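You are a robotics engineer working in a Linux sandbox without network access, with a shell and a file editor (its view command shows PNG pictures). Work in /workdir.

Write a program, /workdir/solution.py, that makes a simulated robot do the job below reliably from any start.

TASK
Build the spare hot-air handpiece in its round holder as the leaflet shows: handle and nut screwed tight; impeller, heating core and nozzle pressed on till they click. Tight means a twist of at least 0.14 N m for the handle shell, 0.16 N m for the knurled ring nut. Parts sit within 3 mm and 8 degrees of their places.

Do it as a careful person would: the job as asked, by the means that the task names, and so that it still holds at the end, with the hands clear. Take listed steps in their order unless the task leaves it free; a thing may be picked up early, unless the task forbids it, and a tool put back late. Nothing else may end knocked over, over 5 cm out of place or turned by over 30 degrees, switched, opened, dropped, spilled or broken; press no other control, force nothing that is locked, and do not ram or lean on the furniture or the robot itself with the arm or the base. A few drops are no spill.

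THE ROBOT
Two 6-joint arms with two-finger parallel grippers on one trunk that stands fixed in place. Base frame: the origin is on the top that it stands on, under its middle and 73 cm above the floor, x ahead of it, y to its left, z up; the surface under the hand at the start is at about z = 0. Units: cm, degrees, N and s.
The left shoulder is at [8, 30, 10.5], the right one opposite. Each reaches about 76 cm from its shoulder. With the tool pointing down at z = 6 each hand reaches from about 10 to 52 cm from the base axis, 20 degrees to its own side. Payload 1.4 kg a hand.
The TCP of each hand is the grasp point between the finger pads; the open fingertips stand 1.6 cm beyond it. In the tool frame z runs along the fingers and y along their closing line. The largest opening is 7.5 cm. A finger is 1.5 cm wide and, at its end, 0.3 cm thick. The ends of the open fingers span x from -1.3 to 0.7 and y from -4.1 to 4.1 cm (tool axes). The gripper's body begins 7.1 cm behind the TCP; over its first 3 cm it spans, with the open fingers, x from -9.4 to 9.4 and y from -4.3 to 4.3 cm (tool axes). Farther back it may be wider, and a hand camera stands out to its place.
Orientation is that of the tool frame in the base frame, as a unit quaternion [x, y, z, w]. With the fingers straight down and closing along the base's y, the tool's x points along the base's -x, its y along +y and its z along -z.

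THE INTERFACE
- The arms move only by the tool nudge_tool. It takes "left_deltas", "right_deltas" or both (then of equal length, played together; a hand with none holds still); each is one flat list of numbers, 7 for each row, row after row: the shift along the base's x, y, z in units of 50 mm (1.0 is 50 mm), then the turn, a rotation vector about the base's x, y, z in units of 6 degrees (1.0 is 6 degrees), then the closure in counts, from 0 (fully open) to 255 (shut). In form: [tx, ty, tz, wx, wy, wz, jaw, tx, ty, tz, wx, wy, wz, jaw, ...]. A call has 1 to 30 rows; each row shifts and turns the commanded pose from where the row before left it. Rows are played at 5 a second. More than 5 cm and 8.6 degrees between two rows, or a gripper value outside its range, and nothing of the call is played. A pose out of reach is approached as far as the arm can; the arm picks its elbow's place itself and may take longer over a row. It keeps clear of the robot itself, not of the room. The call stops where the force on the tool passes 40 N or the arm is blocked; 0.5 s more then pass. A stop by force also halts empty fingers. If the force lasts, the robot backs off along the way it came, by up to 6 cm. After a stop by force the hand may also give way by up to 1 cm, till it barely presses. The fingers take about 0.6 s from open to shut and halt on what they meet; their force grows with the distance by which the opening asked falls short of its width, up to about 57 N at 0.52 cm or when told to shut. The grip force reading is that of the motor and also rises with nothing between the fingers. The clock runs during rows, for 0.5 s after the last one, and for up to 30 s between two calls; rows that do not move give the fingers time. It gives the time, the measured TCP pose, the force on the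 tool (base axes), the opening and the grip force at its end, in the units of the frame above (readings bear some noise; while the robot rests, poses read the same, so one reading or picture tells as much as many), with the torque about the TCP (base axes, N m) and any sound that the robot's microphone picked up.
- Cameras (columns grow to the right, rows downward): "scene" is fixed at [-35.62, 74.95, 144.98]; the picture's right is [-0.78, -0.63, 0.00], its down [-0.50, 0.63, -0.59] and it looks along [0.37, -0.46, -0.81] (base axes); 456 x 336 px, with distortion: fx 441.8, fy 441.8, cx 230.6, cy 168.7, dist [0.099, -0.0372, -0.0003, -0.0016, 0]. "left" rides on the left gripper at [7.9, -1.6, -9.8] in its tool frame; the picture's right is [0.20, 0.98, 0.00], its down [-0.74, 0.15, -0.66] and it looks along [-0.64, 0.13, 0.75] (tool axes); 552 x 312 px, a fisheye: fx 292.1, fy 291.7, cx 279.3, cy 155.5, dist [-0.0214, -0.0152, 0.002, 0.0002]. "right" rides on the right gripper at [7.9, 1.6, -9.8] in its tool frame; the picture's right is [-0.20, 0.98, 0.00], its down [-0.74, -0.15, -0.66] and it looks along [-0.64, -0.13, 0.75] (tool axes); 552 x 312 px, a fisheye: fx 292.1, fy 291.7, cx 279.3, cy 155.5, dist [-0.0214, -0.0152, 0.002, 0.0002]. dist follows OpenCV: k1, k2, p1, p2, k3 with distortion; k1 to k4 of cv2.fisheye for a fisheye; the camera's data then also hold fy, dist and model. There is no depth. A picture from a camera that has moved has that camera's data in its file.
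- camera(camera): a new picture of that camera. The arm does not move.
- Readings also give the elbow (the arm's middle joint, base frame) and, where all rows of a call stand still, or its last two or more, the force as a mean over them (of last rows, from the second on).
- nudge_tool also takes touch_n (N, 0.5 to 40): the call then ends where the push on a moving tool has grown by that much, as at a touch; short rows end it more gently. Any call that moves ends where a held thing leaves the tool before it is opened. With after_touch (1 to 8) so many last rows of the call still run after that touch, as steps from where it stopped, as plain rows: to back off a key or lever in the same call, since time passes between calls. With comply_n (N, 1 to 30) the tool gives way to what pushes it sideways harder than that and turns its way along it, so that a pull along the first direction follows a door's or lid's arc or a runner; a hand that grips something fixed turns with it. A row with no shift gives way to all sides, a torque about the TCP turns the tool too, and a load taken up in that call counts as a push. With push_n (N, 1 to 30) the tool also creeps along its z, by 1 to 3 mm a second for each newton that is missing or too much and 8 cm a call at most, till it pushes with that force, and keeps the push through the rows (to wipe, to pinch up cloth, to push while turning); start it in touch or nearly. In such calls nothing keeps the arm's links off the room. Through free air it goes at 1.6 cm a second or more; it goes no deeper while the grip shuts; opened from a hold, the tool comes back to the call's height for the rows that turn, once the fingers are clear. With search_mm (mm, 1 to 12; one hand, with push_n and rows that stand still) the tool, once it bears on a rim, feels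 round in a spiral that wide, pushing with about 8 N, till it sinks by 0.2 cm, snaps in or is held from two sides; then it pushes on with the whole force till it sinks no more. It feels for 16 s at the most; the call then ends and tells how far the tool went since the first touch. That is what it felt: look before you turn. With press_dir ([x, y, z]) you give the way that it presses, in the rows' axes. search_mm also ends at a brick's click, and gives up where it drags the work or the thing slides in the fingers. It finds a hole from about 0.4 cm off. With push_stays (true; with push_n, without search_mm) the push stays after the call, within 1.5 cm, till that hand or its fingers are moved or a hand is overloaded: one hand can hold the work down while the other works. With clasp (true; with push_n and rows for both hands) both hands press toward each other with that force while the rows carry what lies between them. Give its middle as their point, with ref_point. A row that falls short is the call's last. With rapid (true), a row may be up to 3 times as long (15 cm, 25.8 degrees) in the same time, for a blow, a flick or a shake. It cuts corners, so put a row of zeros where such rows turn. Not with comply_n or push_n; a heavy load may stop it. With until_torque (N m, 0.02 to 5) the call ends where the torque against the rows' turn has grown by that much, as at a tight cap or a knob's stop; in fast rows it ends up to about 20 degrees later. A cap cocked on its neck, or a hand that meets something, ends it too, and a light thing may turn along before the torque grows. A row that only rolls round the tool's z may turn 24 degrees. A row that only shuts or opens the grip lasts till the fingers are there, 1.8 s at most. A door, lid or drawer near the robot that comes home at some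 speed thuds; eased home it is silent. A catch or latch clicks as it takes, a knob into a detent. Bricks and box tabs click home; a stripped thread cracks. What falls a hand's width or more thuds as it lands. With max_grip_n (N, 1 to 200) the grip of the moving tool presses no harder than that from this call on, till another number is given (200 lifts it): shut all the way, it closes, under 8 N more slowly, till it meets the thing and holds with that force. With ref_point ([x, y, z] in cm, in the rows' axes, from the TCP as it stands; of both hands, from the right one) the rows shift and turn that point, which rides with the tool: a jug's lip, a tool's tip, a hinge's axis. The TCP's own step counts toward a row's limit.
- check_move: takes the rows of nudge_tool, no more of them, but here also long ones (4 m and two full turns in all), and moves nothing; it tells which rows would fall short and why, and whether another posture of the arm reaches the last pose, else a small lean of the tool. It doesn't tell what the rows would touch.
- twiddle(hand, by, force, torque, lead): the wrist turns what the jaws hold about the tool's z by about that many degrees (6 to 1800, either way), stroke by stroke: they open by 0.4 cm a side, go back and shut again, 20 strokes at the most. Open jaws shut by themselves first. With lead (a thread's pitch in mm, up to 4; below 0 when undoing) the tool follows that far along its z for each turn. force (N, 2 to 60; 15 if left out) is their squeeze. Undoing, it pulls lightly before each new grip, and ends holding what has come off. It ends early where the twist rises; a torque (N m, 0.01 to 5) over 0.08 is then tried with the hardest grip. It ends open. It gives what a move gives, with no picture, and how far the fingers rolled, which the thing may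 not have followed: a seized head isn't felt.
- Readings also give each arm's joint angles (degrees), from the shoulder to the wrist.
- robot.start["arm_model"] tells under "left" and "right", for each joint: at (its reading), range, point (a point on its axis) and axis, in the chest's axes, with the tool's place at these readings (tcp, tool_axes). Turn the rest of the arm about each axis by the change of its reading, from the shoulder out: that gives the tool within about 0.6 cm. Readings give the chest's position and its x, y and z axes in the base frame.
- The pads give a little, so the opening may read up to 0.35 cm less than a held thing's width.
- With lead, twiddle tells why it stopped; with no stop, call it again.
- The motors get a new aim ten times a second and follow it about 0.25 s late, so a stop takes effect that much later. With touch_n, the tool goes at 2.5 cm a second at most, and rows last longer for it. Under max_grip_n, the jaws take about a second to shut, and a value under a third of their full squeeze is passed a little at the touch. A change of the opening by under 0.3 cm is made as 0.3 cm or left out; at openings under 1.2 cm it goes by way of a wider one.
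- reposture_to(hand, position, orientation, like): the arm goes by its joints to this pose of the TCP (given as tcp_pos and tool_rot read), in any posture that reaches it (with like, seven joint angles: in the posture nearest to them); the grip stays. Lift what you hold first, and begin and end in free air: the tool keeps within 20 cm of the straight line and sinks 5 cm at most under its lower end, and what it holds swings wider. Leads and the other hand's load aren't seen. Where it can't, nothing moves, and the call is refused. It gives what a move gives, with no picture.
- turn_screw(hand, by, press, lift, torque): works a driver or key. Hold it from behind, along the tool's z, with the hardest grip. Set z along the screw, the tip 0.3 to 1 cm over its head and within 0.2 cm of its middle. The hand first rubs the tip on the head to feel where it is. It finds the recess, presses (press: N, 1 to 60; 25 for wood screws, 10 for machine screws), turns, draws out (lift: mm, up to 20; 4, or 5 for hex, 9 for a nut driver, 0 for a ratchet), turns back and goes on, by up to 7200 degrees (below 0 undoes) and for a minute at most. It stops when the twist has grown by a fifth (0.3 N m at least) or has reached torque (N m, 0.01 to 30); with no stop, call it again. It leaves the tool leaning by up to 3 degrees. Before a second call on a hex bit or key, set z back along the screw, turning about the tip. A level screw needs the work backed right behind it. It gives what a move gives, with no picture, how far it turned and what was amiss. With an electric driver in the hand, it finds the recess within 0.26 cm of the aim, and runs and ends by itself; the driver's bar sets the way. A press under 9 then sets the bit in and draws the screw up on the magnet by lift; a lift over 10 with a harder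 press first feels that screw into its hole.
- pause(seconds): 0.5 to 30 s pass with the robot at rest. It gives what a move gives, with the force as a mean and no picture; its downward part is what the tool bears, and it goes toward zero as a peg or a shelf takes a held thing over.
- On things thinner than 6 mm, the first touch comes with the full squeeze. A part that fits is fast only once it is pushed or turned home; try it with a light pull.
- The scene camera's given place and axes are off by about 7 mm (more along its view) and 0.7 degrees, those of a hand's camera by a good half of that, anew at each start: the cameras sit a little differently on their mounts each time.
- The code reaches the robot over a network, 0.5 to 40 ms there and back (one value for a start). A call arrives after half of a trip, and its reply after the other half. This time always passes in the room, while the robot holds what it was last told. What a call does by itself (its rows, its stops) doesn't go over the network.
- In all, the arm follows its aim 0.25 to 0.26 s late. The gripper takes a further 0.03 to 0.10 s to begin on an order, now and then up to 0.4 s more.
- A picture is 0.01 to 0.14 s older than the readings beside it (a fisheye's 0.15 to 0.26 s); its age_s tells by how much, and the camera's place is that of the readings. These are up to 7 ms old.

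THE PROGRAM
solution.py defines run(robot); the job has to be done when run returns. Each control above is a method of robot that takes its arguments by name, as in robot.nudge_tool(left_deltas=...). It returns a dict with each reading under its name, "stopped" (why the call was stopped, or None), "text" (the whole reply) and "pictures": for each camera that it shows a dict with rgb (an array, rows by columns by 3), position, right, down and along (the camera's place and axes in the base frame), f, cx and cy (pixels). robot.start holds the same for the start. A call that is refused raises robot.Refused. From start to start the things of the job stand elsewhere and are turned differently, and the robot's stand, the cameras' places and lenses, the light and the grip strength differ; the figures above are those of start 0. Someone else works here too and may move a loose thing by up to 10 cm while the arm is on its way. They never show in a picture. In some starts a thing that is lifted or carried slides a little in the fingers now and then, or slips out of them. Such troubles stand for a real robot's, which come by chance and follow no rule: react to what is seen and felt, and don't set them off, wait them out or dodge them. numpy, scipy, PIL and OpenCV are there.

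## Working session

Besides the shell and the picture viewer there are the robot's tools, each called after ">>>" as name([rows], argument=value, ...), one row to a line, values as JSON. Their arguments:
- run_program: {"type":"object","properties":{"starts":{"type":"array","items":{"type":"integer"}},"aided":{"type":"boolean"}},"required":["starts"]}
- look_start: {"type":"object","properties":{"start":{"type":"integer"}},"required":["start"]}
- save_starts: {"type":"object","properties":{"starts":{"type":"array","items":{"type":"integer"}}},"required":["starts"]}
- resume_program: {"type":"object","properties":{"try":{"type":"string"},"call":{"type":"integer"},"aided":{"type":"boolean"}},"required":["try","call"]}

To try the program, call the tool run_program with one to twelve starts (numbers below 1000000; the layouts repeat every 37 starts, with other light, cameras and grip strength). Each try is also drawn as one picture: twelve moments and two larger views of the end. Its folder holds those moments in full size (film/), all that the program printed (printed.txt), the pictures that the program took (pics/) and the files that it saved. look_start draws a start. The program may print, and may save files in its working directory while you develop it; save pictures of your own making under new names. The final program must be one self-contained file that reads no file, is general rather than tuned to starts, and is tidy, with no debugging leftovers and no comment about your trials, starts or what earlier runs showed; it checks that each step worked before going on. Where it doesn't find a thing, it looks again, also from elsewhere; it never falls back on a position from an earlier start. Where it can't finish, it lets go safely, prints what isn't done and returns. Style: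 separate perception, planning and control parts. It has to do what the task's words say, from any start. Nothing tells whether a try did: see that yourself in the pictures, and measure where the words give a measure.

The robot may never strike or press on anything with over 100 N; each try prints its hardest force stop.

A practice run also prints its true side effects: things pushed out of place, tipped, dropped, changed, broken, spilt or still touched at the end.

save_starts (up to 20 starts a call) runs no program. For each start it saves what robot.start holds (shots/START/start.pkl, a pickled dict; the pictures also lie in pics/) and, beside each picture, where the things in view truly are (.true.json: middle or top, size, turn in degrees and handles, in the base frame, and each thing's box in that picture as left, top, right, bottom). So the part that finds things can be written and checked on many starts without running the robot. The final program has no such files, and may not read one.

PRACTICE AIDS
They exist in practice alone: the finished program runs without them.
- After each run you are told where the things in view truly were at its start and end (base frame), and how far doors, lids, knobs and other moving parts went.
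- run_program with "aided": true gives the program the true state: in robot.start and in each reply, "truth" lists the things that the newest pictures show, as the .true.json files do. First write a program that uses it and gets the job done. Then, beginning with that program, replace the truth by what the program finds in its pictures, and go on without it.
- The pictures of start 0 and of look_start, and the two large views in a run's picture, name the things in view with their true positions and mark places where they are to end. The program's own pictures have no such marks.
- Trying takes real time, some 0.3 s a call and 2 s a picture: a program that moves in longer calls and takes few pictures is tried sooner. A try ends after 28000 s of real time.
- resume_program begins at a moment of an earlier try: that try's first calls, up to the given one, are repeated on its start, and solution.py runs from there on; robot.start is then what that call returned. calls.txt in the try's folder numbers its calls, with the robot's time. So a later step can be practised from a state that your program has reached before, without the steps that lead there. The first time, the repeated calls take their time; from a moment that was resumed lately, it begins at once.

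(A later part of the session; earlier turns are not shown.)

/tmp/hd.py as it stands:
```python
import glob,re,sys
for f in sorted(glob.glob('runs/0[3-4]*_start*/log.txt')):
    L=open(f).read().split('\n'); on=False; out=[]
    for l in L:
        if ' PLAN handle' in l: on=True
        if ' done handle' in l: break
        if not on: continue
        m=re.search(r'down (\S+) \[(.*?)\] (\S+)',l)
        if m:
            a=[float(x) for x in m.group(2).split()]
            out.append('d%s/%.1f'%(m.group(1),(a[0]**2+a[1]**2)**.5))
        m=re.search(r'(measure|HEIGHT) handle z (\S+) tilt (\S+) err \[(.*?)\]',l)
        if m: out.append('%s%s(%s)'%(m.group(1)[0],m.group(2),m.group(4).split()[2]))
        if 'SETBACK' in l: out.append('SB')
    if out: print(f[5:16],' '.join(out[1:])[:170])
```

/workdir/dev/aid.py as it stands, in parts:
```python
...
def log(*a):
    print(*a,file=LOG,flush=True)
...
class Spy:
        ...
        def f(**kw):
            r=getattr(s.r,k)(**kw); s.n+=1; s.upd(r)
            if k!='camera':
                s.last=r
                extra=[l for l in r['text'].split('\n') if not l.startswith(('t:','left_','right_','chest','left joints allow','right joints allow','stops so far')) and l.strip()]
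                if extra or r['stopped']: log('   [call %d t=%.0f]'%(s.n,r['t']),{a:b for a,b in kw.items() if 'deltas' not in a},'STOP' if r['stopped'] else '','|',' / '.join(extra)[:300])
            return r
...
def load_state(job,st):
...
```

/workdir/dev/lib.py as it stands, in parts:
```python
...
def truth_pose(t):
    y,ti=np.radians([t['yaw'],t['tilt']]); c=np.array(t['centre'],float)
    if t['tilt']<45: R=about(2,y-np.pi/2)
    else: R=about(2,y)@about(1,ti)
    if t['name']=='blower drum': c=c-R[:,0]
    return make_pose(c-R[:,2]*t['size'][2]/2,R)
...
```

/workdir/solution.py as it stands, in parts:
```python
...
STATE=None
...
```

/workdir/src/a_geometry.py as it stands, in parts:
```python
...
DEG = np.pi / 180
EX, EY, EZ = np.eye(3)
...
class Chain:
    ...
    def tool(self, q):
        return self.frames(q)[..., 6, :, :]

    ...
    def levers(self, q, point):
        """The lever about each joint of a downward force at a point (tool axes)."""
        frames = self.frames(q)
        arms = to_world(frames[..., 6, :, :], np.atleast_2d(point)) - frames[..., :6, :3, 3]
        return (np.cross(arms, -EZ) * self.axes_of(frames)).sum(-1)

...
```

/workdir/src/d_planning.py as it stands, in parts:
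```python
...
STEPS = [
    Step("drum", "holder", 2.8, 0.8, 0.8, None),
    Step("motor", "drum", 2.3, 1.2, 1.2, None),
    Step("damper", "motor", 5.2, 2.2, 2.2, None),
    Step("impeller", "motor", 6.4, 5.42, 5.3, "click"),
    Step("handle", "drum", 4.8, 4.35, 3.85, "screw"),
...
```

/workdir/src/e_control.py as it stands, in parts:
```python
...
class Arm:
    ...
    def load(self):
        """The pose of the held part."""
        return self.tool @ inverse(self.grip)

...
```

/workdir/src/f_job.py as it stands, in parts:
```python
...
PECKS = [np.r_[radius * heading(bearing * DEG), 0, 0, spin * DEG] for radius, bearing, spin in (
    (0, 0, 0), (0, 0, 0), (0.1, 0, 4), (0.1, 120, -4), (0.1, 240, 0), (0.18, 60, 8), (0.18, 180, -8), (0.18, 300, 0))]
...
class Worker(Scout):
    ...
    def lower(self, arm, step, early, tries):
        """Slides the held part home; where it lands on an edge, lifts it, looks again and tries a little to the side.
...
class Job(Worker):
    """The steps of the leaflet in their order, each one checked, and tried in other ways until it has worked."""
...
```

>>> run_program(starts=[20,27,57,58,59,60,61,62,63,64,65], aided=true)

```text
start 20: the program ran to its end; ended at 1412 s after 991 calls; force stops 0; side effects: none; picture: runs/043_start20/film.png
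truly, at the start (base frame, cm): blower drum middle [41.8, 4.4, 2.0], turned 126.0 degrees; blower motor middle [33.0, -2.0, 2.6], turned 8.0 degrees; yellow damper ring middle [31.9, 29.6, 1.4], turned 53.0 degrees; blue grip sleeve middle [39.6, 20.7, 2.5], turned -142.0 degrees; red trim ring middle [49.0, 39.9, 0.6], turned 94.0 degrees; mica sleeve middle [11.8, 17.7, 2.5], turned 143.0 degrees; steel barrel middle [24.0, -12.5, 3.7], turned 4.0 degrees; orange insulating ring middle [20.2, 21.3, 0.4], turned 91.0 degrees; perforated heat guard middle [17.7, -3.6, 1.6], turned 55.0 degrees; white impeller middle [24.7, 9.1, 0.7], turned 173.0 degrees; handle shell middle [18.1, 45.7, 2.3], turned -32.0 degrees; ceramic heating core middle [28.6, 0.2, 0.9], turned 86.0 degrees; knurled ring nut middle [31.7, -10.2, 1.4], turned 99.0 degrees; brass nozzle middle [9.7, 11.3, 1.1], turned 17.0 degrees; leaflet middle [49.5, -37.0, 13.3], turned -90.0 degrees; scrap tray middle [26.5, -26.5, 0.9], turned -90.0 degrees
truly, at the end (base frame, cm): blower drum middle [32.0, 14.0, 2.8], turned -93.0 degrees; blue grip sleeve middle [33.0, 14.0, 10.9], turned -143.0 degrees; red trim ring middle [33.0, 13.9, 14.0], turned 51.0 degrees; steel barrel middle [33.0, 13.9, 19.7], turned 68.0 degrees; perforated heat guard middle [32.9, 14.0, 19.3], turned 100.0 degrees; handle shell middle [33.0, 13.9, 10.4], turned -31.0 degrees; knurled ring nut middle [33.0, 13.9, 16.3], turned 134.0 degrees; brass nozzle middle [33.0, 13.9, 24.1], turned 166.0 degrees; new blue charging board middle [23.0, -37.5, 1.8], turned -90.0 degrees; white rest block middle [23.0, -37.5, 0.7], turned -90.0 degrees; orange back cover middle [19.5, -47.5, 3.4], turned -90.0 degrees; scrap tray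 middle [26.5, -26.5, 0.9], turned -90.0 degrees; leaflet middle [49.5, -37.0, 13.3], turned -90.0 degrees; green round cell middle [24.2, -69.6, 3.7], turned -90.0 degrees; green round cell middle [19.8, -69.6, 3.7], turned -90.0 degrees; yellow cell spacer middle [6.5, -68.0, 1.1], turned -90.0 degrees
Trying again, as the right hand's fingers met something.

start 27: the program ran to its end; ended at 1396 s after 961 calls; force stops 0; side effects: none; picture: runs/043_start27/film.png
truly, at the start (base frame, cm): blower drum middle [15.9, -16.4, 2.0], turned 14.0 degrees; blower motor middle [37.5, 22.7, 2.6], turned -47.0 degrees; yellow damper ring middle [24.2, 33.1, 1.4], turned -38.0 degrees; blue grip sleeve middle [45.4, 28.9, 2.5], turned 85.0 degrees; red trim ring middle [28.9, 13.7, 0.6], turned 131.0 degrees; mica sleeve middle [22.4, -11.6, 2.5], turned 177.0 degrees; steel barrel middle [4.0, -13.8, 3.7], turned 159.0 degrees; orange insulating ring middle [10.1, -8.5, 0.4], turned 98.0 degrees; perforated heat guard middle [29.1, -12.1, 1.6], turned -57.0 degrees; white impeller middle [36.3, 14.0, 0.7], turned -110.0 degrees; handle shell middle [13.4, 2.5, 2.3], turned 72.0 degrees; ceramic heating core middle [36.7, -16.3, 0.9], turned -4.0 degrees; knurled ring nut middle [35.9, -22.3, 1.4], turned -55.0 degrees; brass nozzle middle [20.8, -30.0, 1.1], turned -78.0 degrees; leaflet middle [54.4, 1.4, 13.3], turned -88.0 degrees; scrap tray middle [21.5, -41.5, 0.9], turned -90.0 degrees
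truly, at the end (base frame, cm): blower drum middle [27.0, -1.0, 2.8], turned -92.0 degrees; blue grip sleeve middle [28.1, -1.1, 10.9], turned 28.0 degrees; red trim ring middle [28.1, -1.1, 14.0], turned 118.0 degrees; steel barrel middle [28.1, -1.0, 19.7], turned -126.0 degrees; perforated heat guard middle [28.1, -1.0, 19.3], turned -41.0 degrees; handle shell middle [28.1, -1.0, 10.4], turned -77.0 degrees; knurled ring nut middle [28.1, -1.0, 16.3], turned -18.0 degrees; brass nozzle middle [28.1, -1.0, 24.1], turned -52.0 degrees; scrap tray middle [21.5, -41.5, 0.9], turned -90.0 degrees; new blue charging board middle [18.0, -52.5, 1.8], turned -90.0 degrees; white rest block middle [18.0, -52.5, 0.7], turned -90.0 degrees; leaflet middle [44.4, -52.0, 13.3], turned -90.0 degrees; orange back cover middle [14.5, -62.5, 3.4], turned -90.0 degrees
Trying again, as the nozzle has shifted.
Trying again, as the nozzle has shifted.

start 57: the program ran to its end; ended at 1404 s after 946 calls; force stops 0; side effects: none; picture: runs/043_start57/film.png
truly, at the start (base frame, cm): blower drum middle [41.8, 4.4, 2.0], turned 126.0 degrees; blower motor middle [33.0, -2.0, 2.6], turned 8.0 degrees; yellow damper ring middle [31.9, 29.6, 1.4], turned 53.0 degrees; blue grip sleeve middle [39.6, 20.7, 2.5], turned -142.0 degrees; red trim ring middle [49.0, 39.9, 0.6], turned 94.0 degrees; mica sleeve middle [11.8, 17.7, 2.5], turned 143.0 degrees; steel barrel middle [24.0, -12.5, 3.7], turned 4.0 degrees; orange insulating ring middle [20.2, 21.3, 0.4], turned 91.0 degrees; perforated heat guard middle [17.7, -3.6, 1.6], turned 55.0 degrees; white impeller middle [24.7, 9.1, 0.7], turned 173.0 degrees; handle shell middle [18.1, 45.7, 2.3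], turned -32.0 degrees; ceramic heating core middle [28.6, 0.2, 0.9], turned 86.0 degrees; knurled ring nut middle [31.7, -10.2, 1.4], turned 99.0 degrees; brass nozzle middle [9.7, 11.3, 1.1], turned 17.0 degrees; leaflet middle [49.5, -37.0, 13.3], turned -90.0 degrees; scrap tray middle [26.5, -26.5, 0.9], turned -90.0 degrees
truly, at the end (base frame, cm): blower drum middle [32.0, 14.0, 2.8], turned -92.0 degrees; blue grip sleeve middle [33.0, 13.9, 10.9], turned -142.0 degrees; red trim ring middle [33.0, 13.9, 14.0], turned 48.0 degrees; steel barrel middle [33.0, 13.9, 19.7], turned 49.0 degrees; perforated heat guard middle [33.0, 13.9, 19.3], turned 86.0 degrees; handle shell middle [33.0, 13.9, 10.4], turned -31.0 degrees; knurled ring nut middle [33.0, 13.9, 16.3], turned 132.0 degrees; brass nozzle middle [33.1, 13.9, 24.1], turned 153.0 degrees; new blue charging board middle [23.0, -37.5, 1.8], turned -90.0 degrees; white rest block middle [23.0, -37.5, 0.7], turned -90.0 degrees; orange back cover middle [19.5, -47.5, 3.4], turned -90.0 degrees; scrap tray middle [26.5, -26.5, 0.9], turned -90.0 degrees; leaflet middle [49.5, -37.0, 13.3], turned -90.0 degrees; green round cell middle [24.2, -69.6, 3.7], turned -90.0 degrees; green round cell middle [19.8, -69.6, 3.7], turned -90.0 degrees; yellow cell spacer middle [6.5, -68.0, 1.1], turned -90.0 degrees
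Trying again, as a part is not where it was.

start 58: the program ran to its end; ended at 1370 s after 959 calls; force stops 0; side effects: none; picture: runs/043_start58/film.png
truly, at the start (base frame, cm): blower drum middle [18.9, 5.7, 2.0], turned -119.0 degrees; blower motor middle [35.3, 2.0, 2.6], turned -31.0 degrees; yellow damper ring middle [33.5, 10.3, 1.4], turned -7.0 degrees; blue grip sleeve middle [43.3, 9.7, 2.5], turned 77.0 degrees; red trim ring middle [40.8, 1.8, 0.6], turned 94.0 degrees; mica sleeve middle [24.0, -2.1, 2.5], turned -180.0 degrees; steel barrel middle [27.0, -23.5, 3.7], turned 38.0 degrees; orange insulating ring middle [22.3, -31.3, 0.4], turned 27.0 degrees; perforated heat guard middle [50.3, -29.9, 1.6], turned 175.0 degrees; white impeller middle [13.7, 18.1, 0.7], turned 8.0 degrees; handle shell middle [27.0, 33.9, 2.3], turned 134.0 degrees; ceramic heating core middle [34.2, -13.5, 0.9], turned -8.0 degrees; knurled ring nut middle [37.8, -21.1, 1.4], turned -180.0 degrees; brass nozzle middle [22.3, -10.9, 1.1], turned -134.0 degrees; scrap tray middle [26.5, -46.5, 0.9], turned -90.0 degrees; leaflet middle [49.4, -57.0, 13.3], turned -90.0 degrees
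truly, at the end (base frame, cm): blower drum middle [32.0, -6.0, 2.8], turned -92.0 degrees; blue grip sleeve middle [33.0, -6.0, 10.9], turned 47.0 degrees; red trim ring middle [33.0, -6.0, 14.0], turned 61.0 degrees; steel barrel middle [33.0, -6.0, 19.7], turned 54.0 degrees; perforated heat guard middle [33.0, -6.0, 19.3], turned -108.0 degrees; handle shell middle [33.0, -6.1, 10.4], turned -46.0 degrees; knurled ring nut middle [33.0, -6.1, 16.3], turned -145.0 degrees; brass nozzle middle [33.1, -6.0, 24.1], turned 123.0 degrees; scrap tray middle [26.5, -46.5, 0.9], turned -90.0 degrees; new blue charging board middle [23.0, -57.5, 1.8], turned -90.0 degrees; white rest block middle [23.0, -57.5, 0.7], turned -90.0 degrees; leaflet middle [49.4, -57.0, 13.3], turned -90.0 degrees; orange back cover middle [19.5, -67.5, 3.4], turned -90.0 degrees

start 59: the program ran to its end; ended at 1844 s after 1562 calls; force stops 0; side effects: none; picture: runs/043_start59/film.png
truly, at the start (base frame, cm): blower drum middle [31.3, 16.0, 2.0], turned -178.0 degrees; blower motor middle [27.0, -3.3, 2.6], turned -167.0 degrees; yellow damper ring middle [23.4, 13.6, 1.4], turned -153.0 degrees; blue grip sleeve middle [29.9, 26.2, 2.5], turned 14.0 degrees; red trim ring middle [39.7, 33.2, 0.6], turned -101.0 degrees; mica sleeve middle [33.3, -23.7, 2.5], turned -138.0 degrees; steel barrel middle [19.9, -20.6, 3.7], turned -102.0 degrees; orange insulating ring middle [20.1, 4.3, 0.4], turned -39.0 degrees; perforated heat guard middle [24.7, -12.3, 1.6], turned -2.0 degrees; white impeller middle [30.0, 35.3, 0.7], turned 41.0 degrees; handle shell middle [15.6, 26.6, 2.3], turned 92.0 degrees; ceramic heating core middle [36.2, -15.1, 0.9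], turned 175.0 degrees; knurled ring nut middle [35.4, -9.5, 1.4], turned -88.0 degrees; brass nozzle middle [42.6, -3.3, 1.1], turned 94.0 degrees; scrap tray middle [26.5, -36.5, 0.9], turned -90.0 degrees; leaflet middle [49.4, -47.0, 13.3], turned -90.0 degrees
truly, at the end (base frame, cm): blower drum middle [20.9, 19.6, 2.0], turned -168.0 degrees; blue grip sleeve middle [29.9, 26.2, 2.5], turned 14.0 degrees; red trim ring middle [39.7, 33.2, 0.6], turned -101.0 degrees; mica sleeve middle [33.3, -23.7, 2.5], turned -138.0 degrees; steel barrel middle [19.9, -20.6, 3.7], turned -102.0 degrees; orange insulating ring middle [20.1, 4.3, 0.4], turned -39.0 degrees; perforated heat guard middle [24.7, -12.3, 1.6], turned -2.0 degrees; handle shell middle [21.1, 18.6, 10.1], turned 37.0 degrees; ceramic heating core middle [36.2, -15.1, 0.9], turned 175.0 degrees; knurled ring nut middle [35.4, -9.5, 1.4], turned -88.0 degrees; brass nozzle middle [13.9, 8.6, 1.1], turned 77.0 degrees; scrap tray middle [26.5, -36.5, 0.9], turned -90.0 degrees; new blue charging board middle [23.0, -47.5, 1.8], turned -90.0 degrees; white rest block middle [23.0, -47.5, 0.7], turned -90.0 degrees; orange back cover middle [19.5, -57.5, 3.4], turned -90.0 degrees; leaflet middle [49.4, -47.0, 13.3], turned -90.0 degrees
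Trying again, as the handle does not slide home.
Trying again, as the handle does not slide home.
Trying again, as the handle does not slide home.
Trying again, as a part is not where it was.
Trying again, as the handle does not slide home.
Trying again, as the handle has shifted.
Trying again, as the handle does not slide home.
Trying again, as a part is not where it was.
Trying again, as the handle does not slide home.
Stopped, as the handle could not be fitted. Not done: handle, sleeve, trim, core, mica, barrel, insulator, nut, guard, nozzle

start 60: the program ran to its end; ended at 1415 s after 971 calls; force stops 0; side effects: none; picture: runs/043_start60/film.png
truly, at the start (base frame, cm): blower drum middle [38.5, -13.7, 2.0], turned -113.0 degrees; blower motor middle [40.0, 7.3, 2.6], turned -101.0 degrees; yellow damper ring middle [12.4, 6.6, 1.4], turned -85.0 degrees; blue grip sleeve middle [27.1, 9.9, 2.5], turned 90.0 degrees; red trim ring middle [13.7, 19.5, 0.6], turned -154.0 degrees; mica sleeve middle [16.1, -18.3, 2.5], turned 115.0 degrees; steel barrel middle [23.7, -30.4, 3.7], turned 26.0 degrees; orange insulating ring middle [15.5, -12.3, 0.4], turned -53.0 degrees; perforated heat guard middle [19.5, -36.4, 1.6], turned -96.0 degrees; white impeller middle [19.0, -0.9, 0.7], turned 61.0 degrees; handle shell middle [41.6, 19.1, 2.3], turned 58.0 degrees; ceramic heating core middle [28.0, -36.6, 0.9], turned 166.0 degrees; knurled ring nut middle [42.6, -24.8, 1.4], turned 35.0 degrees; brass nozzle middle [25.7, -13.0, 1.1], turned -38.0 degrees; scrap tray middle [26.5, -46.5, 0.9], turned -90.0 degrees; leaflet middle [49.4, -57.0, 13.3], turned -90.0 degrees
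truly, at the end (base frame, cm): blower drum middle [32.0, -6.0, 2.8], turned -92.0 degrees; blue grip sleeve middle [33.0, -6.0, 10.9], turned 75.0 degrees; red trim ring middle [33.1, -6.0, 14.0], turned 103.0 degrees; steel barrel middle [33.0, -6.1, 19.7], turned 39.0 degrees; perforated heat guard middle [33.1, -6.1, 19.3], turned 40.0 degrees; handle shell middle [33.0, -6.1, 10.4], turned -46.0 degrees; knurled ring nut middle [33.0, -6.1, 16.3], turned 85.0 degrees; brass nozzle middle [33.1, -6.0, 24.1], turned 119.0 degrees; scrap tray middle [26.5, -46.5, 0.9], turned -90.0 degrees; new blue charging board middle [23.0, -57.5, 1.8], turned -90.0 degrees; white rest block middle [23.0, -57.5, 0.7], turned -90.0 degrees; leaflet middle [49.4, -57.0, 13.3], turned -90.0 degrees; orange back cover middle [19.5, -67.5, 3.4], turned -90.0 degrees
Trying again, as a part is not where it was.
Trying again, as the drum slipped out of the right hand.

start 61: the program ran to its end; ended at 1471 s after 1047 calls; force stops 0; side effects: none; picture: runs/043_start61/film.png
truly, at the start (base frame, cm): blower drum middle [25.6, 41.8, 2.0], turned -106.0 degrees; blower motor middle [26.4, -2.2, 2.6], turned 46.0 degrees; yellow damper ring middle [37.0, 29.5, 1.4], turned -72.0 degrees; blue grip sleeve middle [24.7, 12.7, 2.5], turned -71.0 degrees; red trim ring middle [43.4, -6.8, 0.6], turned 111.0 degrees; mica sleeve middle [42.1, 0.3, 2.5], turned 42.0 degrees; steel barrel middle [15.6, -19.8, 3.7], turned -121.0 degrees; orange insulating ring middle [32.6, -8.3, 0.4], turned -28.0 degrees; perforated heat guard middle [44.3, 14.1, 1.6], turned 140.0 degrees; white impeller middle [26.9, 31.4, 0.7], turned -114.0 degrees; handle shell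 middle [28.7, 21.5, 2.3], turned 169.0 degrees; ceramic heating core middle [13.9, -0.1, 0.9], turned 11.0 degrees; knurled ring nut middle [10.6, -8.4, 1.4], turned -72.0 degrees; brass nozzle middle [38.7, 5.1, 1.4], turned -180.0 degrees; scrap tray middle [26.5, -36.5, 0.9], turned -90.0 degrees; leaflet middle [49.4, -47.0, 13.3], turned -90.0 degrees
truly, at the end (base frame, cm): blower drum middle [32.0, 4.0, 2.8], turned -92.0 degrees; blue grip sleeve middle [33.0, 3.9, 10.9], turned -84.0 degrees; red trim ring middle [33.1, 3.9, 14.0], turned 126.0 degrees; steel barrel middle [33.0, 4.0, 19.7], turned -44.0 degrees; perforated heat guard middle [33.1, 4.0, 19.3], turned 125.0 degrees; handle shell middle [33.0, 3.9, 10.4], turned 58.0 degrees; knurled ring nut middle [33.0, 3.9, 16.3], turned -7.0 degrees; brass nozzle middle [33.1, 4.0, 24.1], turned 107.0 degrees; scrap tray middle [26.5, -36.5, 0.9], turned -90.0 degrees; new blue charging board middle [23.0, -47.5, 1.8], turned -90.0 degrees; white rest block middle [23.0, -47.5, 0.7], turned -90.0 degrees; orange back cover middle [19.5, -57.5, 3.4], turned -90.0 degrees; leaflet middle [49.4, -47.0, 13.3], turned -90.0 degrees; leaflet middle [60.5, 13.0, 13.3], turned -91.0 degrees
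Trying again, as a part is not where it was.
Trying again, as the barrel slipped out of the left hand.

start 62: the program ran to its end; ended at 1466 s after 1036 calls; force stops 0; side effects: none; picture: runs/043_start62/film.png
truly, at the start (base frame, cm): blower drum middle [41.0, -3.8, 2.0], turned -136.0 degrees; blower motor middle [26.3, 33.0, 2.6], turned 125.0 degrees; yellow damper ring middle [33.7, 9.5, 1.4], turned 136.0 degrees; blue grip sleeve middle [38.9, 29.8, 2.5], turned -128.0 degrees; red trim ring middle [27.8, 18.5, 0.6], turned -76.0 degrees; mica sleeve middle [30.2, -25.7, 2.5], turned 33.0 degrees; steel barrel middle [40.9, -26.4, 3.7], turned -166.0 degrees; orange insulating ring middle [25.3, -16.9, 0.4], turned -111.0 degrees; perforated heat guard middle [19.0, -13.2, 1.6], turned -47.0 degrees; white impeller middle [38.8, 23.0, 0.7], turned -76.0 degrees; handle shell middle [10.9, 12.8, 2.3], turned -141.0 degrees; ceramic heating core middle [14.5, -6.0, 0.9], turned 166.0 degrees; knurled ring nut middle [38.3, -20.2, 1.4], turned -8.0 degrees; brass nozzle middle [34.1, -33.1, 1.1], turned 96.0 degrees; scrap tray middle [26.5, -46.5, 0.9], turned -90.0 degrees; leaflet middle [49.4, -57.0, 13.3], turned -90.0 degrees
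truly, at the end (base frame, cm): blower drum middle [32.0, -6.0, 2.8], turned -92.0 degrees; blue grip sleeve middle [33.0, -6.1, 10.9], turned -174.0 degrees; red trim ring middle [33.0, -6.0, 14.0], turned -92.0 degrees; steel barrel middle [33.0, -6.1, 19.7], turned -127.0 degrees; perforated heat guard middle [33.0, -6.2, 19.3], turned -32.0 degrees; handle shell middle [33.0, -6.1, 10.4], turned -60.0 degrees; knurled ring nut middle [33.0, -6.1, 16.3], turned 26.0 degrees; brass nozzle middle [33.1, -6.1, 24.1], turned 119.0 degrees; scrap tray middle [26.5, -46.5, 0.9], turned -90.0 degrees; new blue charging board middle [23.0, -57.5, 1.8], turned -90.0 degrees; white rest block middle [23.0, -57.5, 0.7], turned -90.0 degrees; leaflet middle [49.4, -57.0, 13.3], turned -90.0 degrees; orange back cover middle [19.5, -67.5, 3.4], turned -90.0 degrees
Trying again, as the right hand's fingers met something.
Trying again, as a part is not where it was.

start 63: the program ran to its end; ended at 1405 s after 987 calls; force stops 0; side effects: none; picture: runs/043_start63/film.png
truly, at the start (base frame, cm): blower drum middle [25.3, 22.6, 2.0], turned 163.0 degrees; blower motor middle [32.2, 13.2, 2.6], turned -51.0 degrees; yellow damper ring middle [26.3, 31.9, 1.4], turned 37.0 degrees; blue grip sleeve middle [31.5, 42.8, 2.5], turned 10.0 degrees; red trim ring middle [41.2, 32.8, 0.6], turned -38.0 degrees; mica sleeve middle [20.2, -9.8, 2.5], turned -53.0 degrees; steel barrel middle [12.6, -5.0, 3.7], turned 155.0 degrees; orange insulating ring middle [23.9, 6.8, 0.4], turned -16.0 degrees; perforated heat guard middle [35.3, 22.1, 1.6], turned 3.0 degrees; white impeller middle [33.9, -10.6, 0.7], turned -102.0 degrees; handle shell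 middle [53.0, 34.5, 2.3], turned -44.0 degrees; ceramic heating core middle [24.1, -16.1, 0.9], turned -165.0 degrees; knurled ring nut middle [24.7, -24.1, 1.4], turned 61.0 degrees; brass nozzle middle [38.3, -18.3, 1.1], turned -6.0 degrees; scrap tray middle [26.5, -36.5, 0.9], turned -90.0 degrees; leaflet middle [49.4, -47.0, 13.3], turned -90.0 degrees
truly, at the end (base frame, cm): blower drum middle [32.0, 4.0, 2.8], turned -92.0 degrees; blue grip sleeve middle [33.0, 4.0, 10.9], turned -65.0 degrees; red trim ring middle [33.0, 3.9, 14.0], turned -84.0 degrees; steel barrel middle [33.0, 3.9, 19.7], turned -177.0 degrees; perforated heat guard middle [33.0, 3.9, 19.3], turned -27.0 degrees; handle shell middle [33.0, 3.9, 10.4], turned 41.0 degrees; knurled ring nut middle [33.0, 3.9, 16.3], turned 96.0 degrees; brass nozzle middle [33.1, 3.9, 24.1], turned 103.0 degrees; scrap tray middle [26.5, -36.5, 0.9], turned -90.0 degrees; new blue charging board middle [23.0, -47.5, 1.8], turned -90.0 degrees; white rest block middle [23.0, -47.5, 0.7], turned -90.0 degrees; orange back cover middle [19.5, -57.5, 3.4], turned -90.0 degrees; leaflet middle [49.4, -47.0, 13.3], turned -90.0 degrees

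start 64: the program ran to its end; ended at 1354 s after 965 calls; force stops 0; side effects: none; picture: runs/043_start64/film.png
truly, at the start (base frame, cm): blower drum middle [15.9, -16.4, 2.0], turned 14.0 degrees; blower motor middle [37.5, 22.7, 2.6], turned -47.0 degrees; yellow damper ring middle [24.2, 33.1, 1.4], turned -38.0 degrees; blue grip sleeve middle [45.4, 28.9, 2.5], turned 85.0 degrees; red trim ring middle [28.9, 13.7, 0.6], turned 131.0 degrees; mica sleeve middle [22.4, -11.6, 2.5], turned 177.0 degrees; steel barrel middle [4.0, -13.8, 3.7], turned 159.0 degrees; orange insulating ring middle [10.1, -8.5, 0.4], turned 98.0 degrees; perforated heat guard middle [29.1, -12.1, 1.6], turned -57.0 degrees; white impeller middle [36.3, 14.0, 0.7], turned -110.0 degrees; handle shell middle [13.4, 2.5, 2.3], turned 72.0 degrees; ceramic heating core middle [36.7, -16.3, 0.9], turned -4.0 degrees; knurled ring nut middle [35.9, -22.3, 1.4], turned -55.0 degrees; brass nozzle middle [20.8, -30.0, 1.1], turned -78.0 degrees; leaflet middle [54.4, 1.4, 13.3], turned -88.0 degrees; scrap tray middle [21.5, -41.5, 0.9], turned -90.0 degrees
truly, at the end (base frame, cm): blower drum middle [27.0, -1.0, 2.8], turned -92.0 degrees; blue grip sleeve middle [28.1, -1.0, 10.9], turned 28.0 degrees; red trim ring middle [28.1, -1.0, 14.0], turned 116.0 degrees; steel barrel middle [28.1, -1.1, 19.7], turned -141.0 degrees; perforated heat guard middle [28.1, -1.1, 19.3], turned -42.0 degrees; handle shell middle [28.0, -1.0, 10.4], turned -121.0 degrees; knurled ring nut middle [28.0, -1.0, 16.3], turned -19.0 degrees; brass nozzle middle [28.1, -1.1, 24.1], turned -11.0 degrees; scrap tray middle [21.5, -41.5, 0.9], turned -90.0 degrees; new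 blue charging board middle [18.0, -52.5, 1.8], turned -90.0 degrees; white rest block middle [18.0, -52.5, 0.7], turned -90.0 degrees; leaflet middle [44.4, -52.0, 13.3], turned -90.0 degrees; orange back cover middle [14.5, -62.5, 3.4], turned -90.0 degrees

start 65: the program ran to its end; ended at 1376 s after 951 calls; force stops 0; side effects: none; picture: runs/043_start65/film.png
truly, at the start (base frame, cm): blower drum middle [41.8, 13.2, 2.0], turned 26.0 degrees; blower motor middle [27.1, 37.2, 2.6], turned 164.0 degrees; blue grip sleeve middle [15.1, 45.9, 2.5], turned -151.0 degrees; red trim ring middle [25.1, 25.4, 0.6], turned 165.0 degrees; mica sleeve middle [31.7, -18.5, 2.5], turned -166.0 degrees; steel barrel middle [40.8, 1.5, 3.7], turned 141.0 degrees; orange insulating ring middle [35.3, 32.4, 0.4], turned -14.0 degrees; perforated heat guard middle [35.4, -4.8, 1.6], turned 131.0 degrees; white impeller middle [16.3, 1.5, 0.7], turned 89.0 degrees; handle shell middle [44.7, 39.0, 2.3], turned 99.0 degrees; ceramic heating core middle [45.3, 26.9, 0.9], turned -123.0 degrees; knurled ring nut middle [9.8, -8.9, 1.4], turned -162.0 degrees; brass nozzle middle [33.8, 5.0, 1.1], turned -98.0 degrees; leaflet middle [49.4, -37.0, 13.3], turned -90.0 degrees; scrap tray middle [26.5, -26.5, 0.9], turned -90.0 degrees; new blue charging board middle [23.0, -37.5, 1.8], turned -90.0 degrees
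truly, at the end (base frame, cm): blower drum middle [32.0, 14.0, 2.8], turned -92.0 degrees; blue grip sleeve middle [33.0, 13.9, 10.9], turned 90.0 degrees; red trim ring middle [33.0, 13.9, 14.0], turned 120.0 degrees; steel barrel middle [33.0, 14.0, 19.7], turned 154.0 degrees; perforated heat guard middle [33.0, 13.9, 19.3], turned 146.0 degrees; handle shell middle [33.0, 13.9, 10.4], turned -18.0 degrees; knurled ring nut middle [33.0, 13.9, 16.3], turned -81.0 degrees; brass nozzle middle [33.0, 14.0, 24.1], turned 150.0 degrees; new blue charging board middle [23.0, -37.5, 1.8], turned -90.0 degrees; white rest block middle [23.0, -37.5, 0.7], turned -90.0 degrees; orange back cover middle [19.5, -47.5, 3.4], turned -90.0 degrees; scrap tray middle [26.5, -26.5, 0.9], turned -90.0 degrees; leaflet middle [49.4, -37.0, 13.3], turned -90.0 degrees; green round cell middle [24.2, -69.6, 3.7], turned -90.0 degrees; green round cell middle [19.8, -69.6, 3.7], turned -90.0 degrees; yellow cell spacer middle [6.5, -68.0, 1.1], turned -90.0 degrees
```

```bash
cd /workdir; grep -n "done impeller" runs/043_start59/log.txt; awk '/done impeller/{f=1} f' runs/043_start59/log.txt | cut -c1-200 | head -64; python /tmp/hd.py | grep ^043
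```

```text
53:255 t=385 w=657 done impeller
255 t=385 w=657 done impeller
255 t=385 w=664 ASIDE nozzle 8.75
259 t=400 w=668 take nozzle z 1.88 tilt 115.3/115 err [-9.1  1.1 -0.1] moved [ 0.1 -1.2  0.   0.  -0.1 -0.2] worth 0.49
272 t=412 w=673 gripped 3.05 3.12 [ 0.8  0.9  0.8  0.2 -0.2  0.1]
275 t=417 w=677 slid [-0.2  0.3  1.5  0.1  6.5 -0.5]
279 t=422 w=690 PLAN handle cost 12.9 left early 0.0 skew 0 from [14. 26.  2.] tool [-0.21 -0.47 -0.86] -> [ 0.67 -0.65 -0.34] to [32.  4.  4.]
282 t=431 w=694 take handle z 3.20 tilt 97.5/98 err [-15.5   1.6   0.5] moved [-1.3  2.6  0.  -0.1 -0.  -0.1] worth 0.33
289 t=439 w=697 gripped 3.26 3.40 [ 0.1 -0.3 -0.2 -0.2 -0.2 -0.3]
   [call 290 t=441] {}  | left hand out of reach, approached as far as the arm can: row 4 (row 4: the arm would meet the robot's body; short by 0.5 cm and 0.0 degrees)
291 t=448 w=703 STOP [-0.66  0.24  2.62]
294 t=452 w=714 slid [ 0.6 -0.3  0.7  0.1 -0.6 -0.2]
294 t=452 w=714 measure handle z 9.89 tilt 1.5/2 err [-9.8  3.  -0.6] | rel [10.4 -4.7] sup [ 0.41 -1.    0.57  0.47] play [0.3 0.3]
301 t=459 w=720 slid [ 0.2 -0.5 -0.8  0.1  0.4 -0.3]
301 t=459 w=720 measure handle z 5.41 tilt 1.2/1 err [-9.7  1.7 -1.4] | rel [-1.1  4.7] sup [ 0.45 -1.    0.48  0.41] play [0.4 0.3]
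312 t=471 w=729    down 5.31 [-1.56  2.64] 2.93 [-2.3 -1.7  7.4]
318 t=474 w=734 slid [-0.1 -0.3  1.2  0.1 -0.4 -0.2]
320 t=480 w=744 slid [-1.2 -0.1 -0.1  0.   0.1 -0.1]
320 t=480 w=744 measure handle z 4.69 tilt 1.5/1 err [-10.6   1.7  -1.6] | rel [ 2.  -4.8] sup [ 0.46 -1.    0.47  0.43  0.59  0.53] play [0.4 0.2 0.3]
330 t=491 w=753    down 4.54 [-1.76  3.2 ] 2.48 [1.3 0.8 2.6]
341 t=498 w=761 slid [-0.2 -0.1  0.7  0.  -0.3 -0.1]
341 t=498 w=761 measure handle z 4.48 tilt 0.2/2 err [-10.4   1.   -1.7] | rel [ 0.5 -0.7] sup [ 0.46 -1.    0.58  0.74] play [0.6 0.2]
355 t=512 w=769    down 4.62 [-1.31  3.46] 2.77 [-0.9  0.5 -1.4]
366 t=519 w=776 slid [-0.   0.2 -0.6 -0.   0.3  0.1]
366 t=519 w=776 measure handle z 4.40 tilt 0.7/1 err [-10.4   1.7  -1.5] | rel [ 0.9 -1.3] sup [ 0.48 -1.    0.61  0.74] play [0.5 0.2]
380 t=533 w=785    down 4.59 [-2.81  4.19] 2.91 [-0.5 -0.2  1.5]
389 t=538 w=792 slid [ 0.4  0.  -0.3 -0.   0.2 -0. ]
391 t=545 w=800 slid [-1.1  0.2  1.9 -0.  -1.3  0.1]
391 t=545 w=800 measure handle z 4.49 tilt 1.0/1 err [-10.9   2.6  -1.6] | rel [ 0.2 -0.6] sup [ 0.47 -1.    0.55  0.63  0.51  0.45] play [0.6 0.1 0.3]
405 t=559 w=809    down 4.64 [-2.51  3.45] 2.95 [-0.8  0.4  0. ]
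414 t=564 w=816 slid [-2.4  0.6  0.2 -0.1 -0.4  0.3]
414 t=564 w=816 measure handle z 4.80 tilt 0.8/1 err [-10.7   1.8  -1.5] | rel [ 0.9 -0. ] sup [ 0.48 -1.    0.52  0.25] play [0.8 0.3]
427 t=578 w=825    down 4.79 [-1.4   4.45] 2.55 [-1.  -0.3  2.2]
438 t=584 w=835 slid [-1.5 -0.1  2.1  0.  -1.3 -0. ]
438 t=584 w=835 measure handle z 4.57 tilt 1.4/1 err [-9.6  3.6 -0.8] | rel [-2.3 -1.5] sup [ 0.49 -1.    0.56  0.36] play [0.8 0.3]
452 t=598 w=845    down 4.84 [-2.14  2.98] 2.84 [-0.1  1.5  1.2]
463 t=605 w=853 slid [ 1.5  0.4  2.2 -0.1 -0.9  0.2]
465 t=611 w=864 slid [-1.9 -0.1 -0.6  0.  -0.  -0.1]
465 t=611 w=864 measure handle z 4.49 tilt 0.6/0 err [-10.6   2.5  -2.6] | rel [ 0.  -0.1] sup [ 0.46 -1.    0.53  0.51  0.55  0.58] play [0.9 0.3 0.1]
479 t=626 w=875    down 4.88 [-2.05  3.75] 2.67 [-1.9  0.5  1.9]
480 t=626 w=876 SETBACK the handle does not slide home @ ['put_on', 'slide_on', 'lower']
484 t=640 w=892 slid [-13.3  -0.2  32.1  -0.  -17.8  -0. ]
491 t=645 TRUTH-MOVED handle [22.5, 15.7, 4.2] -> [22.3, 15.9, 2.8] tilt 81 90 last seen call 490
492 t=648 w=902 PLAN handle cost 2.6 left early 0.0 skew 0 from [21. 16.  2.] tool [ 0.01 -0.31 -0.95] -> [ 0.27 -0.95 -0.17] to [32.  4.  4.]
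495 t=652 w=904 take handle z 3.27 tilt 97.8/90 err [-14.9  10.5  -4.2] moved [-0.2  5.   0.  -0.   0.2  1.1] worth 0.26
501 t=660 w=908 gripped 3.29 3.40 [-0.4 -0.8 -0.7  0.  -0.  -0. ]
503 t=668 w=915 STOP [-0.38  0.22  2.17]
506 t=672 w=922 slid [ 9.6 -0.6  7.6  0.1 -8.4 -0.4]
506 t=672 w=922 measure handle z 8.60 tilt 6.5/7 err [-10.6   1.9  -0.9] | rel [5.7 0.6] sup [ 0.57 -1.    0.42  0.22] play [0.2 0.3]
520 t=684 w=936 slid [ 2.   0.4 -2.9 -0.1  1.8  0.3]
520 t=684 w=936 measure handle z 5.41 tilt 1.1/1 err [-11.6   2.3  -1.4] | rel [0.4 0.6] sup [ 0.64 -1.    0.52  0.19] play [0.1 0.4]
530 t=694 w=944    down 5.23 [-0.8   3.76] 2.59 [-2.4 -0.8  9.3]
541 t=701 w=953 slid [-0.2 -0.6  0.6  0.1 -0.5 -0.3]
543 t=707 w=962 slid [ 0.  -0.1 -0.1  0.   0.1 -0.1]
543 t=707 w=962 measure handle z 5.40 tilt 0.6/1 err [-10.7   2.3  -1.5] | rel [-0.4 -0.8] sup [ 0.58 -1.    0.52  0.11  0.58  0.32] play [0.1 0.5 0.1]
548 t=715 w=967    down 5.38 [-0.17  3.76] 2.60 [-1.2  0.2  4.9]
557 t=720 w=975 slid [-0.2  0.5  1.3 -0.1 -0.7  0.3]
557 t=720 w=975 measure handle z 5.47 tilt 0.7/1 err [-11.4   2.6  -1.8] | rel [ 0.2 -2.2] sup [ 0.56 -1.    0.58  0.25] play [0.1 0.1]
569 t=732 w=985    down 5.44 [0.48 4.27] 2.55 [-2.2  2.5  1.5]
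576 t=736 w=990 slid [ 0.8 -0.3 -3.8  0.1  2.2 -0.2]
576 t=736 w=990 measure handle z 6.08 tilt 1.8/1 err [-10.8   2.4  -1.8] | rel [ 0.6 -3.2] sup [ 0.57 -1.    0.58  0.11] play [0.1 0.1]
585 t=745 w=997    down 5.46 [-0.74  3.99] 3.08 [-1.1  1.7  2.8]
591 t=748 w=1002 slid [ 1.2 -0.2 -4.5  0.   2.5 -0.1]
593 t=755 w=1010 slid [-0.3  0.6  0.7 -0.1 -0.7  0.4]
593 t=755 w=1010 measure handle z 6.09 tilt 1.4/1 err [-10.6   1.7  -1.6] | rel [ 0.7 -2.9] sup [ 0.6  -1.    0.58  0.1   0.5   0.09] play [0.1 0.1 0.4]
043_start20 m4.97(-0.8) d4.44/3.7 H4.18(-1.7) H3.62(-2.3) H3.71(-1.4)
043_start27 m5.00(-0.6) d4.29/3.3 H4.23(-1.2) H3.68(-1.7)
043_start57 m5.10(-1.5) d4.25/3.1 H4.18(-1.7) H3.65(-2.) H3.69(-1.6)
043_start58 m5.08(-0.7) d4.17/1.6 H4.29(-0.6) H3.66(-1.9)
043_start59 m5.41(-1.4) d5.31/3.1 m4.69(-1.6) d4.54/3.7 m4.48(-1.7) d4.62/3.7 m4.40(-1.5) d4.59/5.0 m4.49(-1.6) d4.64/4.3 m4.80(-1.5) d4.79/4.7 m4.57(-0.8) d4.84/3.7 m4.49(-2.6) d4.8
043_start60 m5.07(-1.8) d4.18/2.4 H4.25(-1.) H3.68(-1.7)
043_start61 m5.11(-2.4) d5.35/3.6 m5.73(-1.2) d4.24/2.1 H4.25(-1.) H3.72(-1.3)
043_start62 m5.33(-0.2) d4.08/0.9 H4.19(-1.6) H3.71(-1.4)
043_start63 m4.98(-0.7) d4.27/2.5 H4.26(-0.9) H3.73(-1.2)
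043_start64 m5.20(-1.5) d4.18/1.3 H4.20(-1.5) H3.66(-1.9)
043_start65 m4.98(-0.7) d4.33/2.7 H4.22(-1.3) H3.68(-1.7)
```

```bash
cd /workdir; ls runs/043_start59 | head -30 | tr '\n' ' '; sed -n 300,345p runs/043_start59/calls.txt | cut -c1-230
```

```text
calls.txt film film.png log.txt pics printed.txt s0075_survey.pkl s0078_take_drum.pkl s0093_meas_drum.pkl s0106_meas_drum.pkl s0121_HEIG_drum.pkl s0121_done_drum.pkl s0125_take_motor.pkl s0139_meas_motor.pkl s0149_meas_motor.pkl s0165_HEIG_motor.pkl s0165_done_motor.pkl s0169_take_damper.pkl s0179_meas_damper.pkl s0186_meas_damper.pkl s0204_HEIG_damper.pkl s0204_done_damper.pkl s0208_take_impeller.pkl s0225_meas_impeller.pkl s0236_meas_impeller.pkl s0255_HEIG_impeller.pkl s0255_done_impeller.pkl s0259_take_nozzle.pkl s0282_take_handle.pkl s0294_meas_handle.pkl 300 459.2 s camera
301 459.2 s camera
302 461.3 s nudge_tool
303 462.1 s nudge_tool
304 462.8 s nudge_tool
305 463.5 s nudge_tool
306 464.2 s nudge_tool
307 465.1 s nudge_tool
308 466.3 s nudge_tool
309 467.4 s nudge_tool
310 468.5 s nudge_tool
311 469.6 s nudge_tool
312 470.8 s nudge_tool
313 471.9 s nudge_tool
314 472.6 s nudge_tool
315 473.3 s nudge_tool
316 474.1 s nudge_tool
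317 474.1 s camera
318 474.1 s camera
319 480.0 s nudge_tool
320 480.1 s camera
321 482.8 s nudge_tool
322 483.5 s nudge_tool
323 484.2 s nudge_tool
324 485.1 s nudge_tool
325 486.2 s nudge_tool
326 487.1 s nudge_tool
327 488.0 s nudge_tool
328 489.2 s nudge_tool
329 490.3 s nudge_tool
330 491.4 s nudge_tool
331 492.3 s nudge_tool
332 493.1 s nudge_tool
333 493.8 s nudge_tool
334 494.5 s nudge_tool
335 495.2 s nudge_tool
336 496.0 s nudge_tool
337 496.7 s nudge_tool
338 497.4 s nudge_tool
339 498.1 s nudge_tool
340 498.1 s camera
341 498.2 s camera
342 500.2 s nudge_tool
343 500.9 s nudge_tool
344 501.6 s nudge_tool
345 502.4 s nudge_tool
```

```bash
cd /workdir; cat > dev/verb.py <<'E'
def run(robot):
    job=Job(Spy(robot))
    load_state(job,STATE)
    step=STEPS[len(job.done)]
    arm=[a for a in job.arms.values() if a.held is not None][0]
    play=arm.play
    def vplay(postures,rests=0,lead=None,**o):
        m0=arm.motors; want=(np.reshape(postures,(-1,6))[-1]-m0)/DEG if len(postures) else np.zeros(6)
        r=play(postures,rests,lead,**o)
        t=job.rig.robot.truth.get(step.name); T=truth_pose(t)
        who=[f.name for f in traceback.extract_stack()][-5:-1]
        log('     ',job.rig.robot.n,[w for w in who if w in('hover','descend','relax','settle')][:1],'load',arm.load[:3,3],'true',T[:3,3],'want',want,'got',(arm.motors-m0)/DEG,'lead',arm.lead/DEG,'push %.1f'%arm.push)
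        return r
    arm.play=vplay
    try:
        log('q',arm.q/DEG,'tool z',arm.tool[:3,2],'lever',arm.grip[:3,3],'levers z',arm.chain.levers(arm.motors,EZ),'K',arm.chain.STIFFNESS)
        del PECKS[3:]
        job.lower(arm,step,0,0)
    except Exception:
        log('CRASH',traceback.format_exc())
E
python dev/mk.py dev/verb.py runs/043_start59/s0301_meas_handle.pkl; grep -n "class Chain" -A75 src/a_geometry.py | grep -n "STIFF\|def levers\|def softness" -A3
```

```text
7:116-    STIFFNESS = np.array([8000, 8000, 8000, 1000, 1000, 1000.0])  # N cm per radian that the command is ahead
8-117-
9-118-    def __init__(self, model, chest):
10-119-        points, axes = np.array(model["point"])[self.USED] + chest, unit(np.array(model["axis"])[self.USED])
--
41:150-    def levers(self, q, point):
42-151-        """The lever about each joint of a downward force at a point (tool axes)."""
43-152-        frames = self.frames(q)
44-153-        arms = to_world(frames[..., 6, :, :], np.atleast_2d(point)) - frames[..., :6, :3, 3]
--
47:156-    def softness(self, q, point):
48-157-        """How far below a point (tool axes) the command has to be for each newton that it presses down with."""
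49:158-        return (self.levers(q, point) ** 2 / self.STIFFNESS).sum(-1)
50-159-
51-160-    def solve(self, pose):
52-161-        """Joint angles for tool poses; a pose beyond the arm's length gives a straight elbow."""
```

>>> resume_program(try="043_start59", call=301, aided=true)

```text
start 59: the program ran to its end; ended at 512 s after 53 calls; force stops 0; side effects: hg handle is still touched; picture: runs/044_start59/film.png
truly, at the start (base frame, cm): blower drum middle [31.3, 16.0, 2.0], turned -178.0 degrees; blower motor middle [27.0, -3.3, 2.6], turned -167.0 degrees; yellow damper ring middle [23.4, 13.6, 1.4], turned -153.0 degrees; blue grip sleeve middle [29.9, 26.2, 2.5], turned 14.0 degrees; red trim ring middle [39.7, 33.2, 0.6], turned -101.0 degrees; mica sleeve middle [33.3, -23.7, 2.5], turned -138.0 degrees; steel barrel middle [19.9, -20.6, 3.7], turned -102.0 degrees; orange insulating ring middle [20.1, 4.3, 0.4], turned -39.0 degrees; perforated heat guard middle [24.7, -12.3, 1.6], turned -2.0 degrees; white impeller middle [30.0, 35.3, 0.7], turned 41.0 degrees; handle shell middle [15.6, 26.6, 2.3], turned 92.0 degrees; ceramic heating core middle [36.2, -15.1, 0.9], turned 175.0 degrees; knurled ring nut middle [35.4, -9.5, 1.4], turned -88.0 degrees; brass nozzle middle [42.6, -3.3, 1.1], turned 94.0 degrees; scrap tray middle [26.5, -36.5, 0.9], turned -90.0 degrees; leaflet middle [49.4, -47.0, 13.3], turned -90.0 degrees
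truly, at the end (base frame, cm): blower drum middle [32.0, 4.0, 2.8], turned -89.0 degrees; blue grip sleeve middle [29.9, 26.2, 2.5], turned 14.0 degrees; red trim ring middle [39.7, 33.2, 0.6], turned -101.0 degrees; mica sleeve middle [33.3, -23.7, 2.5], turned -138.0 degrees; steel barrel middle [19.9, -20.6, 3.7], turned -102.0 degrees; orange insulating ring middle [20.1, 4.3, 0.4], turned -39.0 degrees; perforated heat guard middle [24.7, -12.3, 1.6], turned -2.0 degrees; handle shell middle [33.4, 3.8, 11.4], turned 119.0 degrees; ceramic heating core middle [36.2, -15.1, 0.9], turned 175.0 degrees; knurled ring nut middle [35.4, -9.5, 1.4], turned -88.0 degrees; brass nozzle middle [13.9, 8.6, 1.1], turned 77.0 degrees; leaflet middle [58.0, 2.9, 13.3], turned -86.0 degrees; scrap tray middle [26.5, -36.5, 0.9], turned -90.0 degrees; leaflet middle [49.4, -47.0, 13.3], turned -90.0 degrees
```

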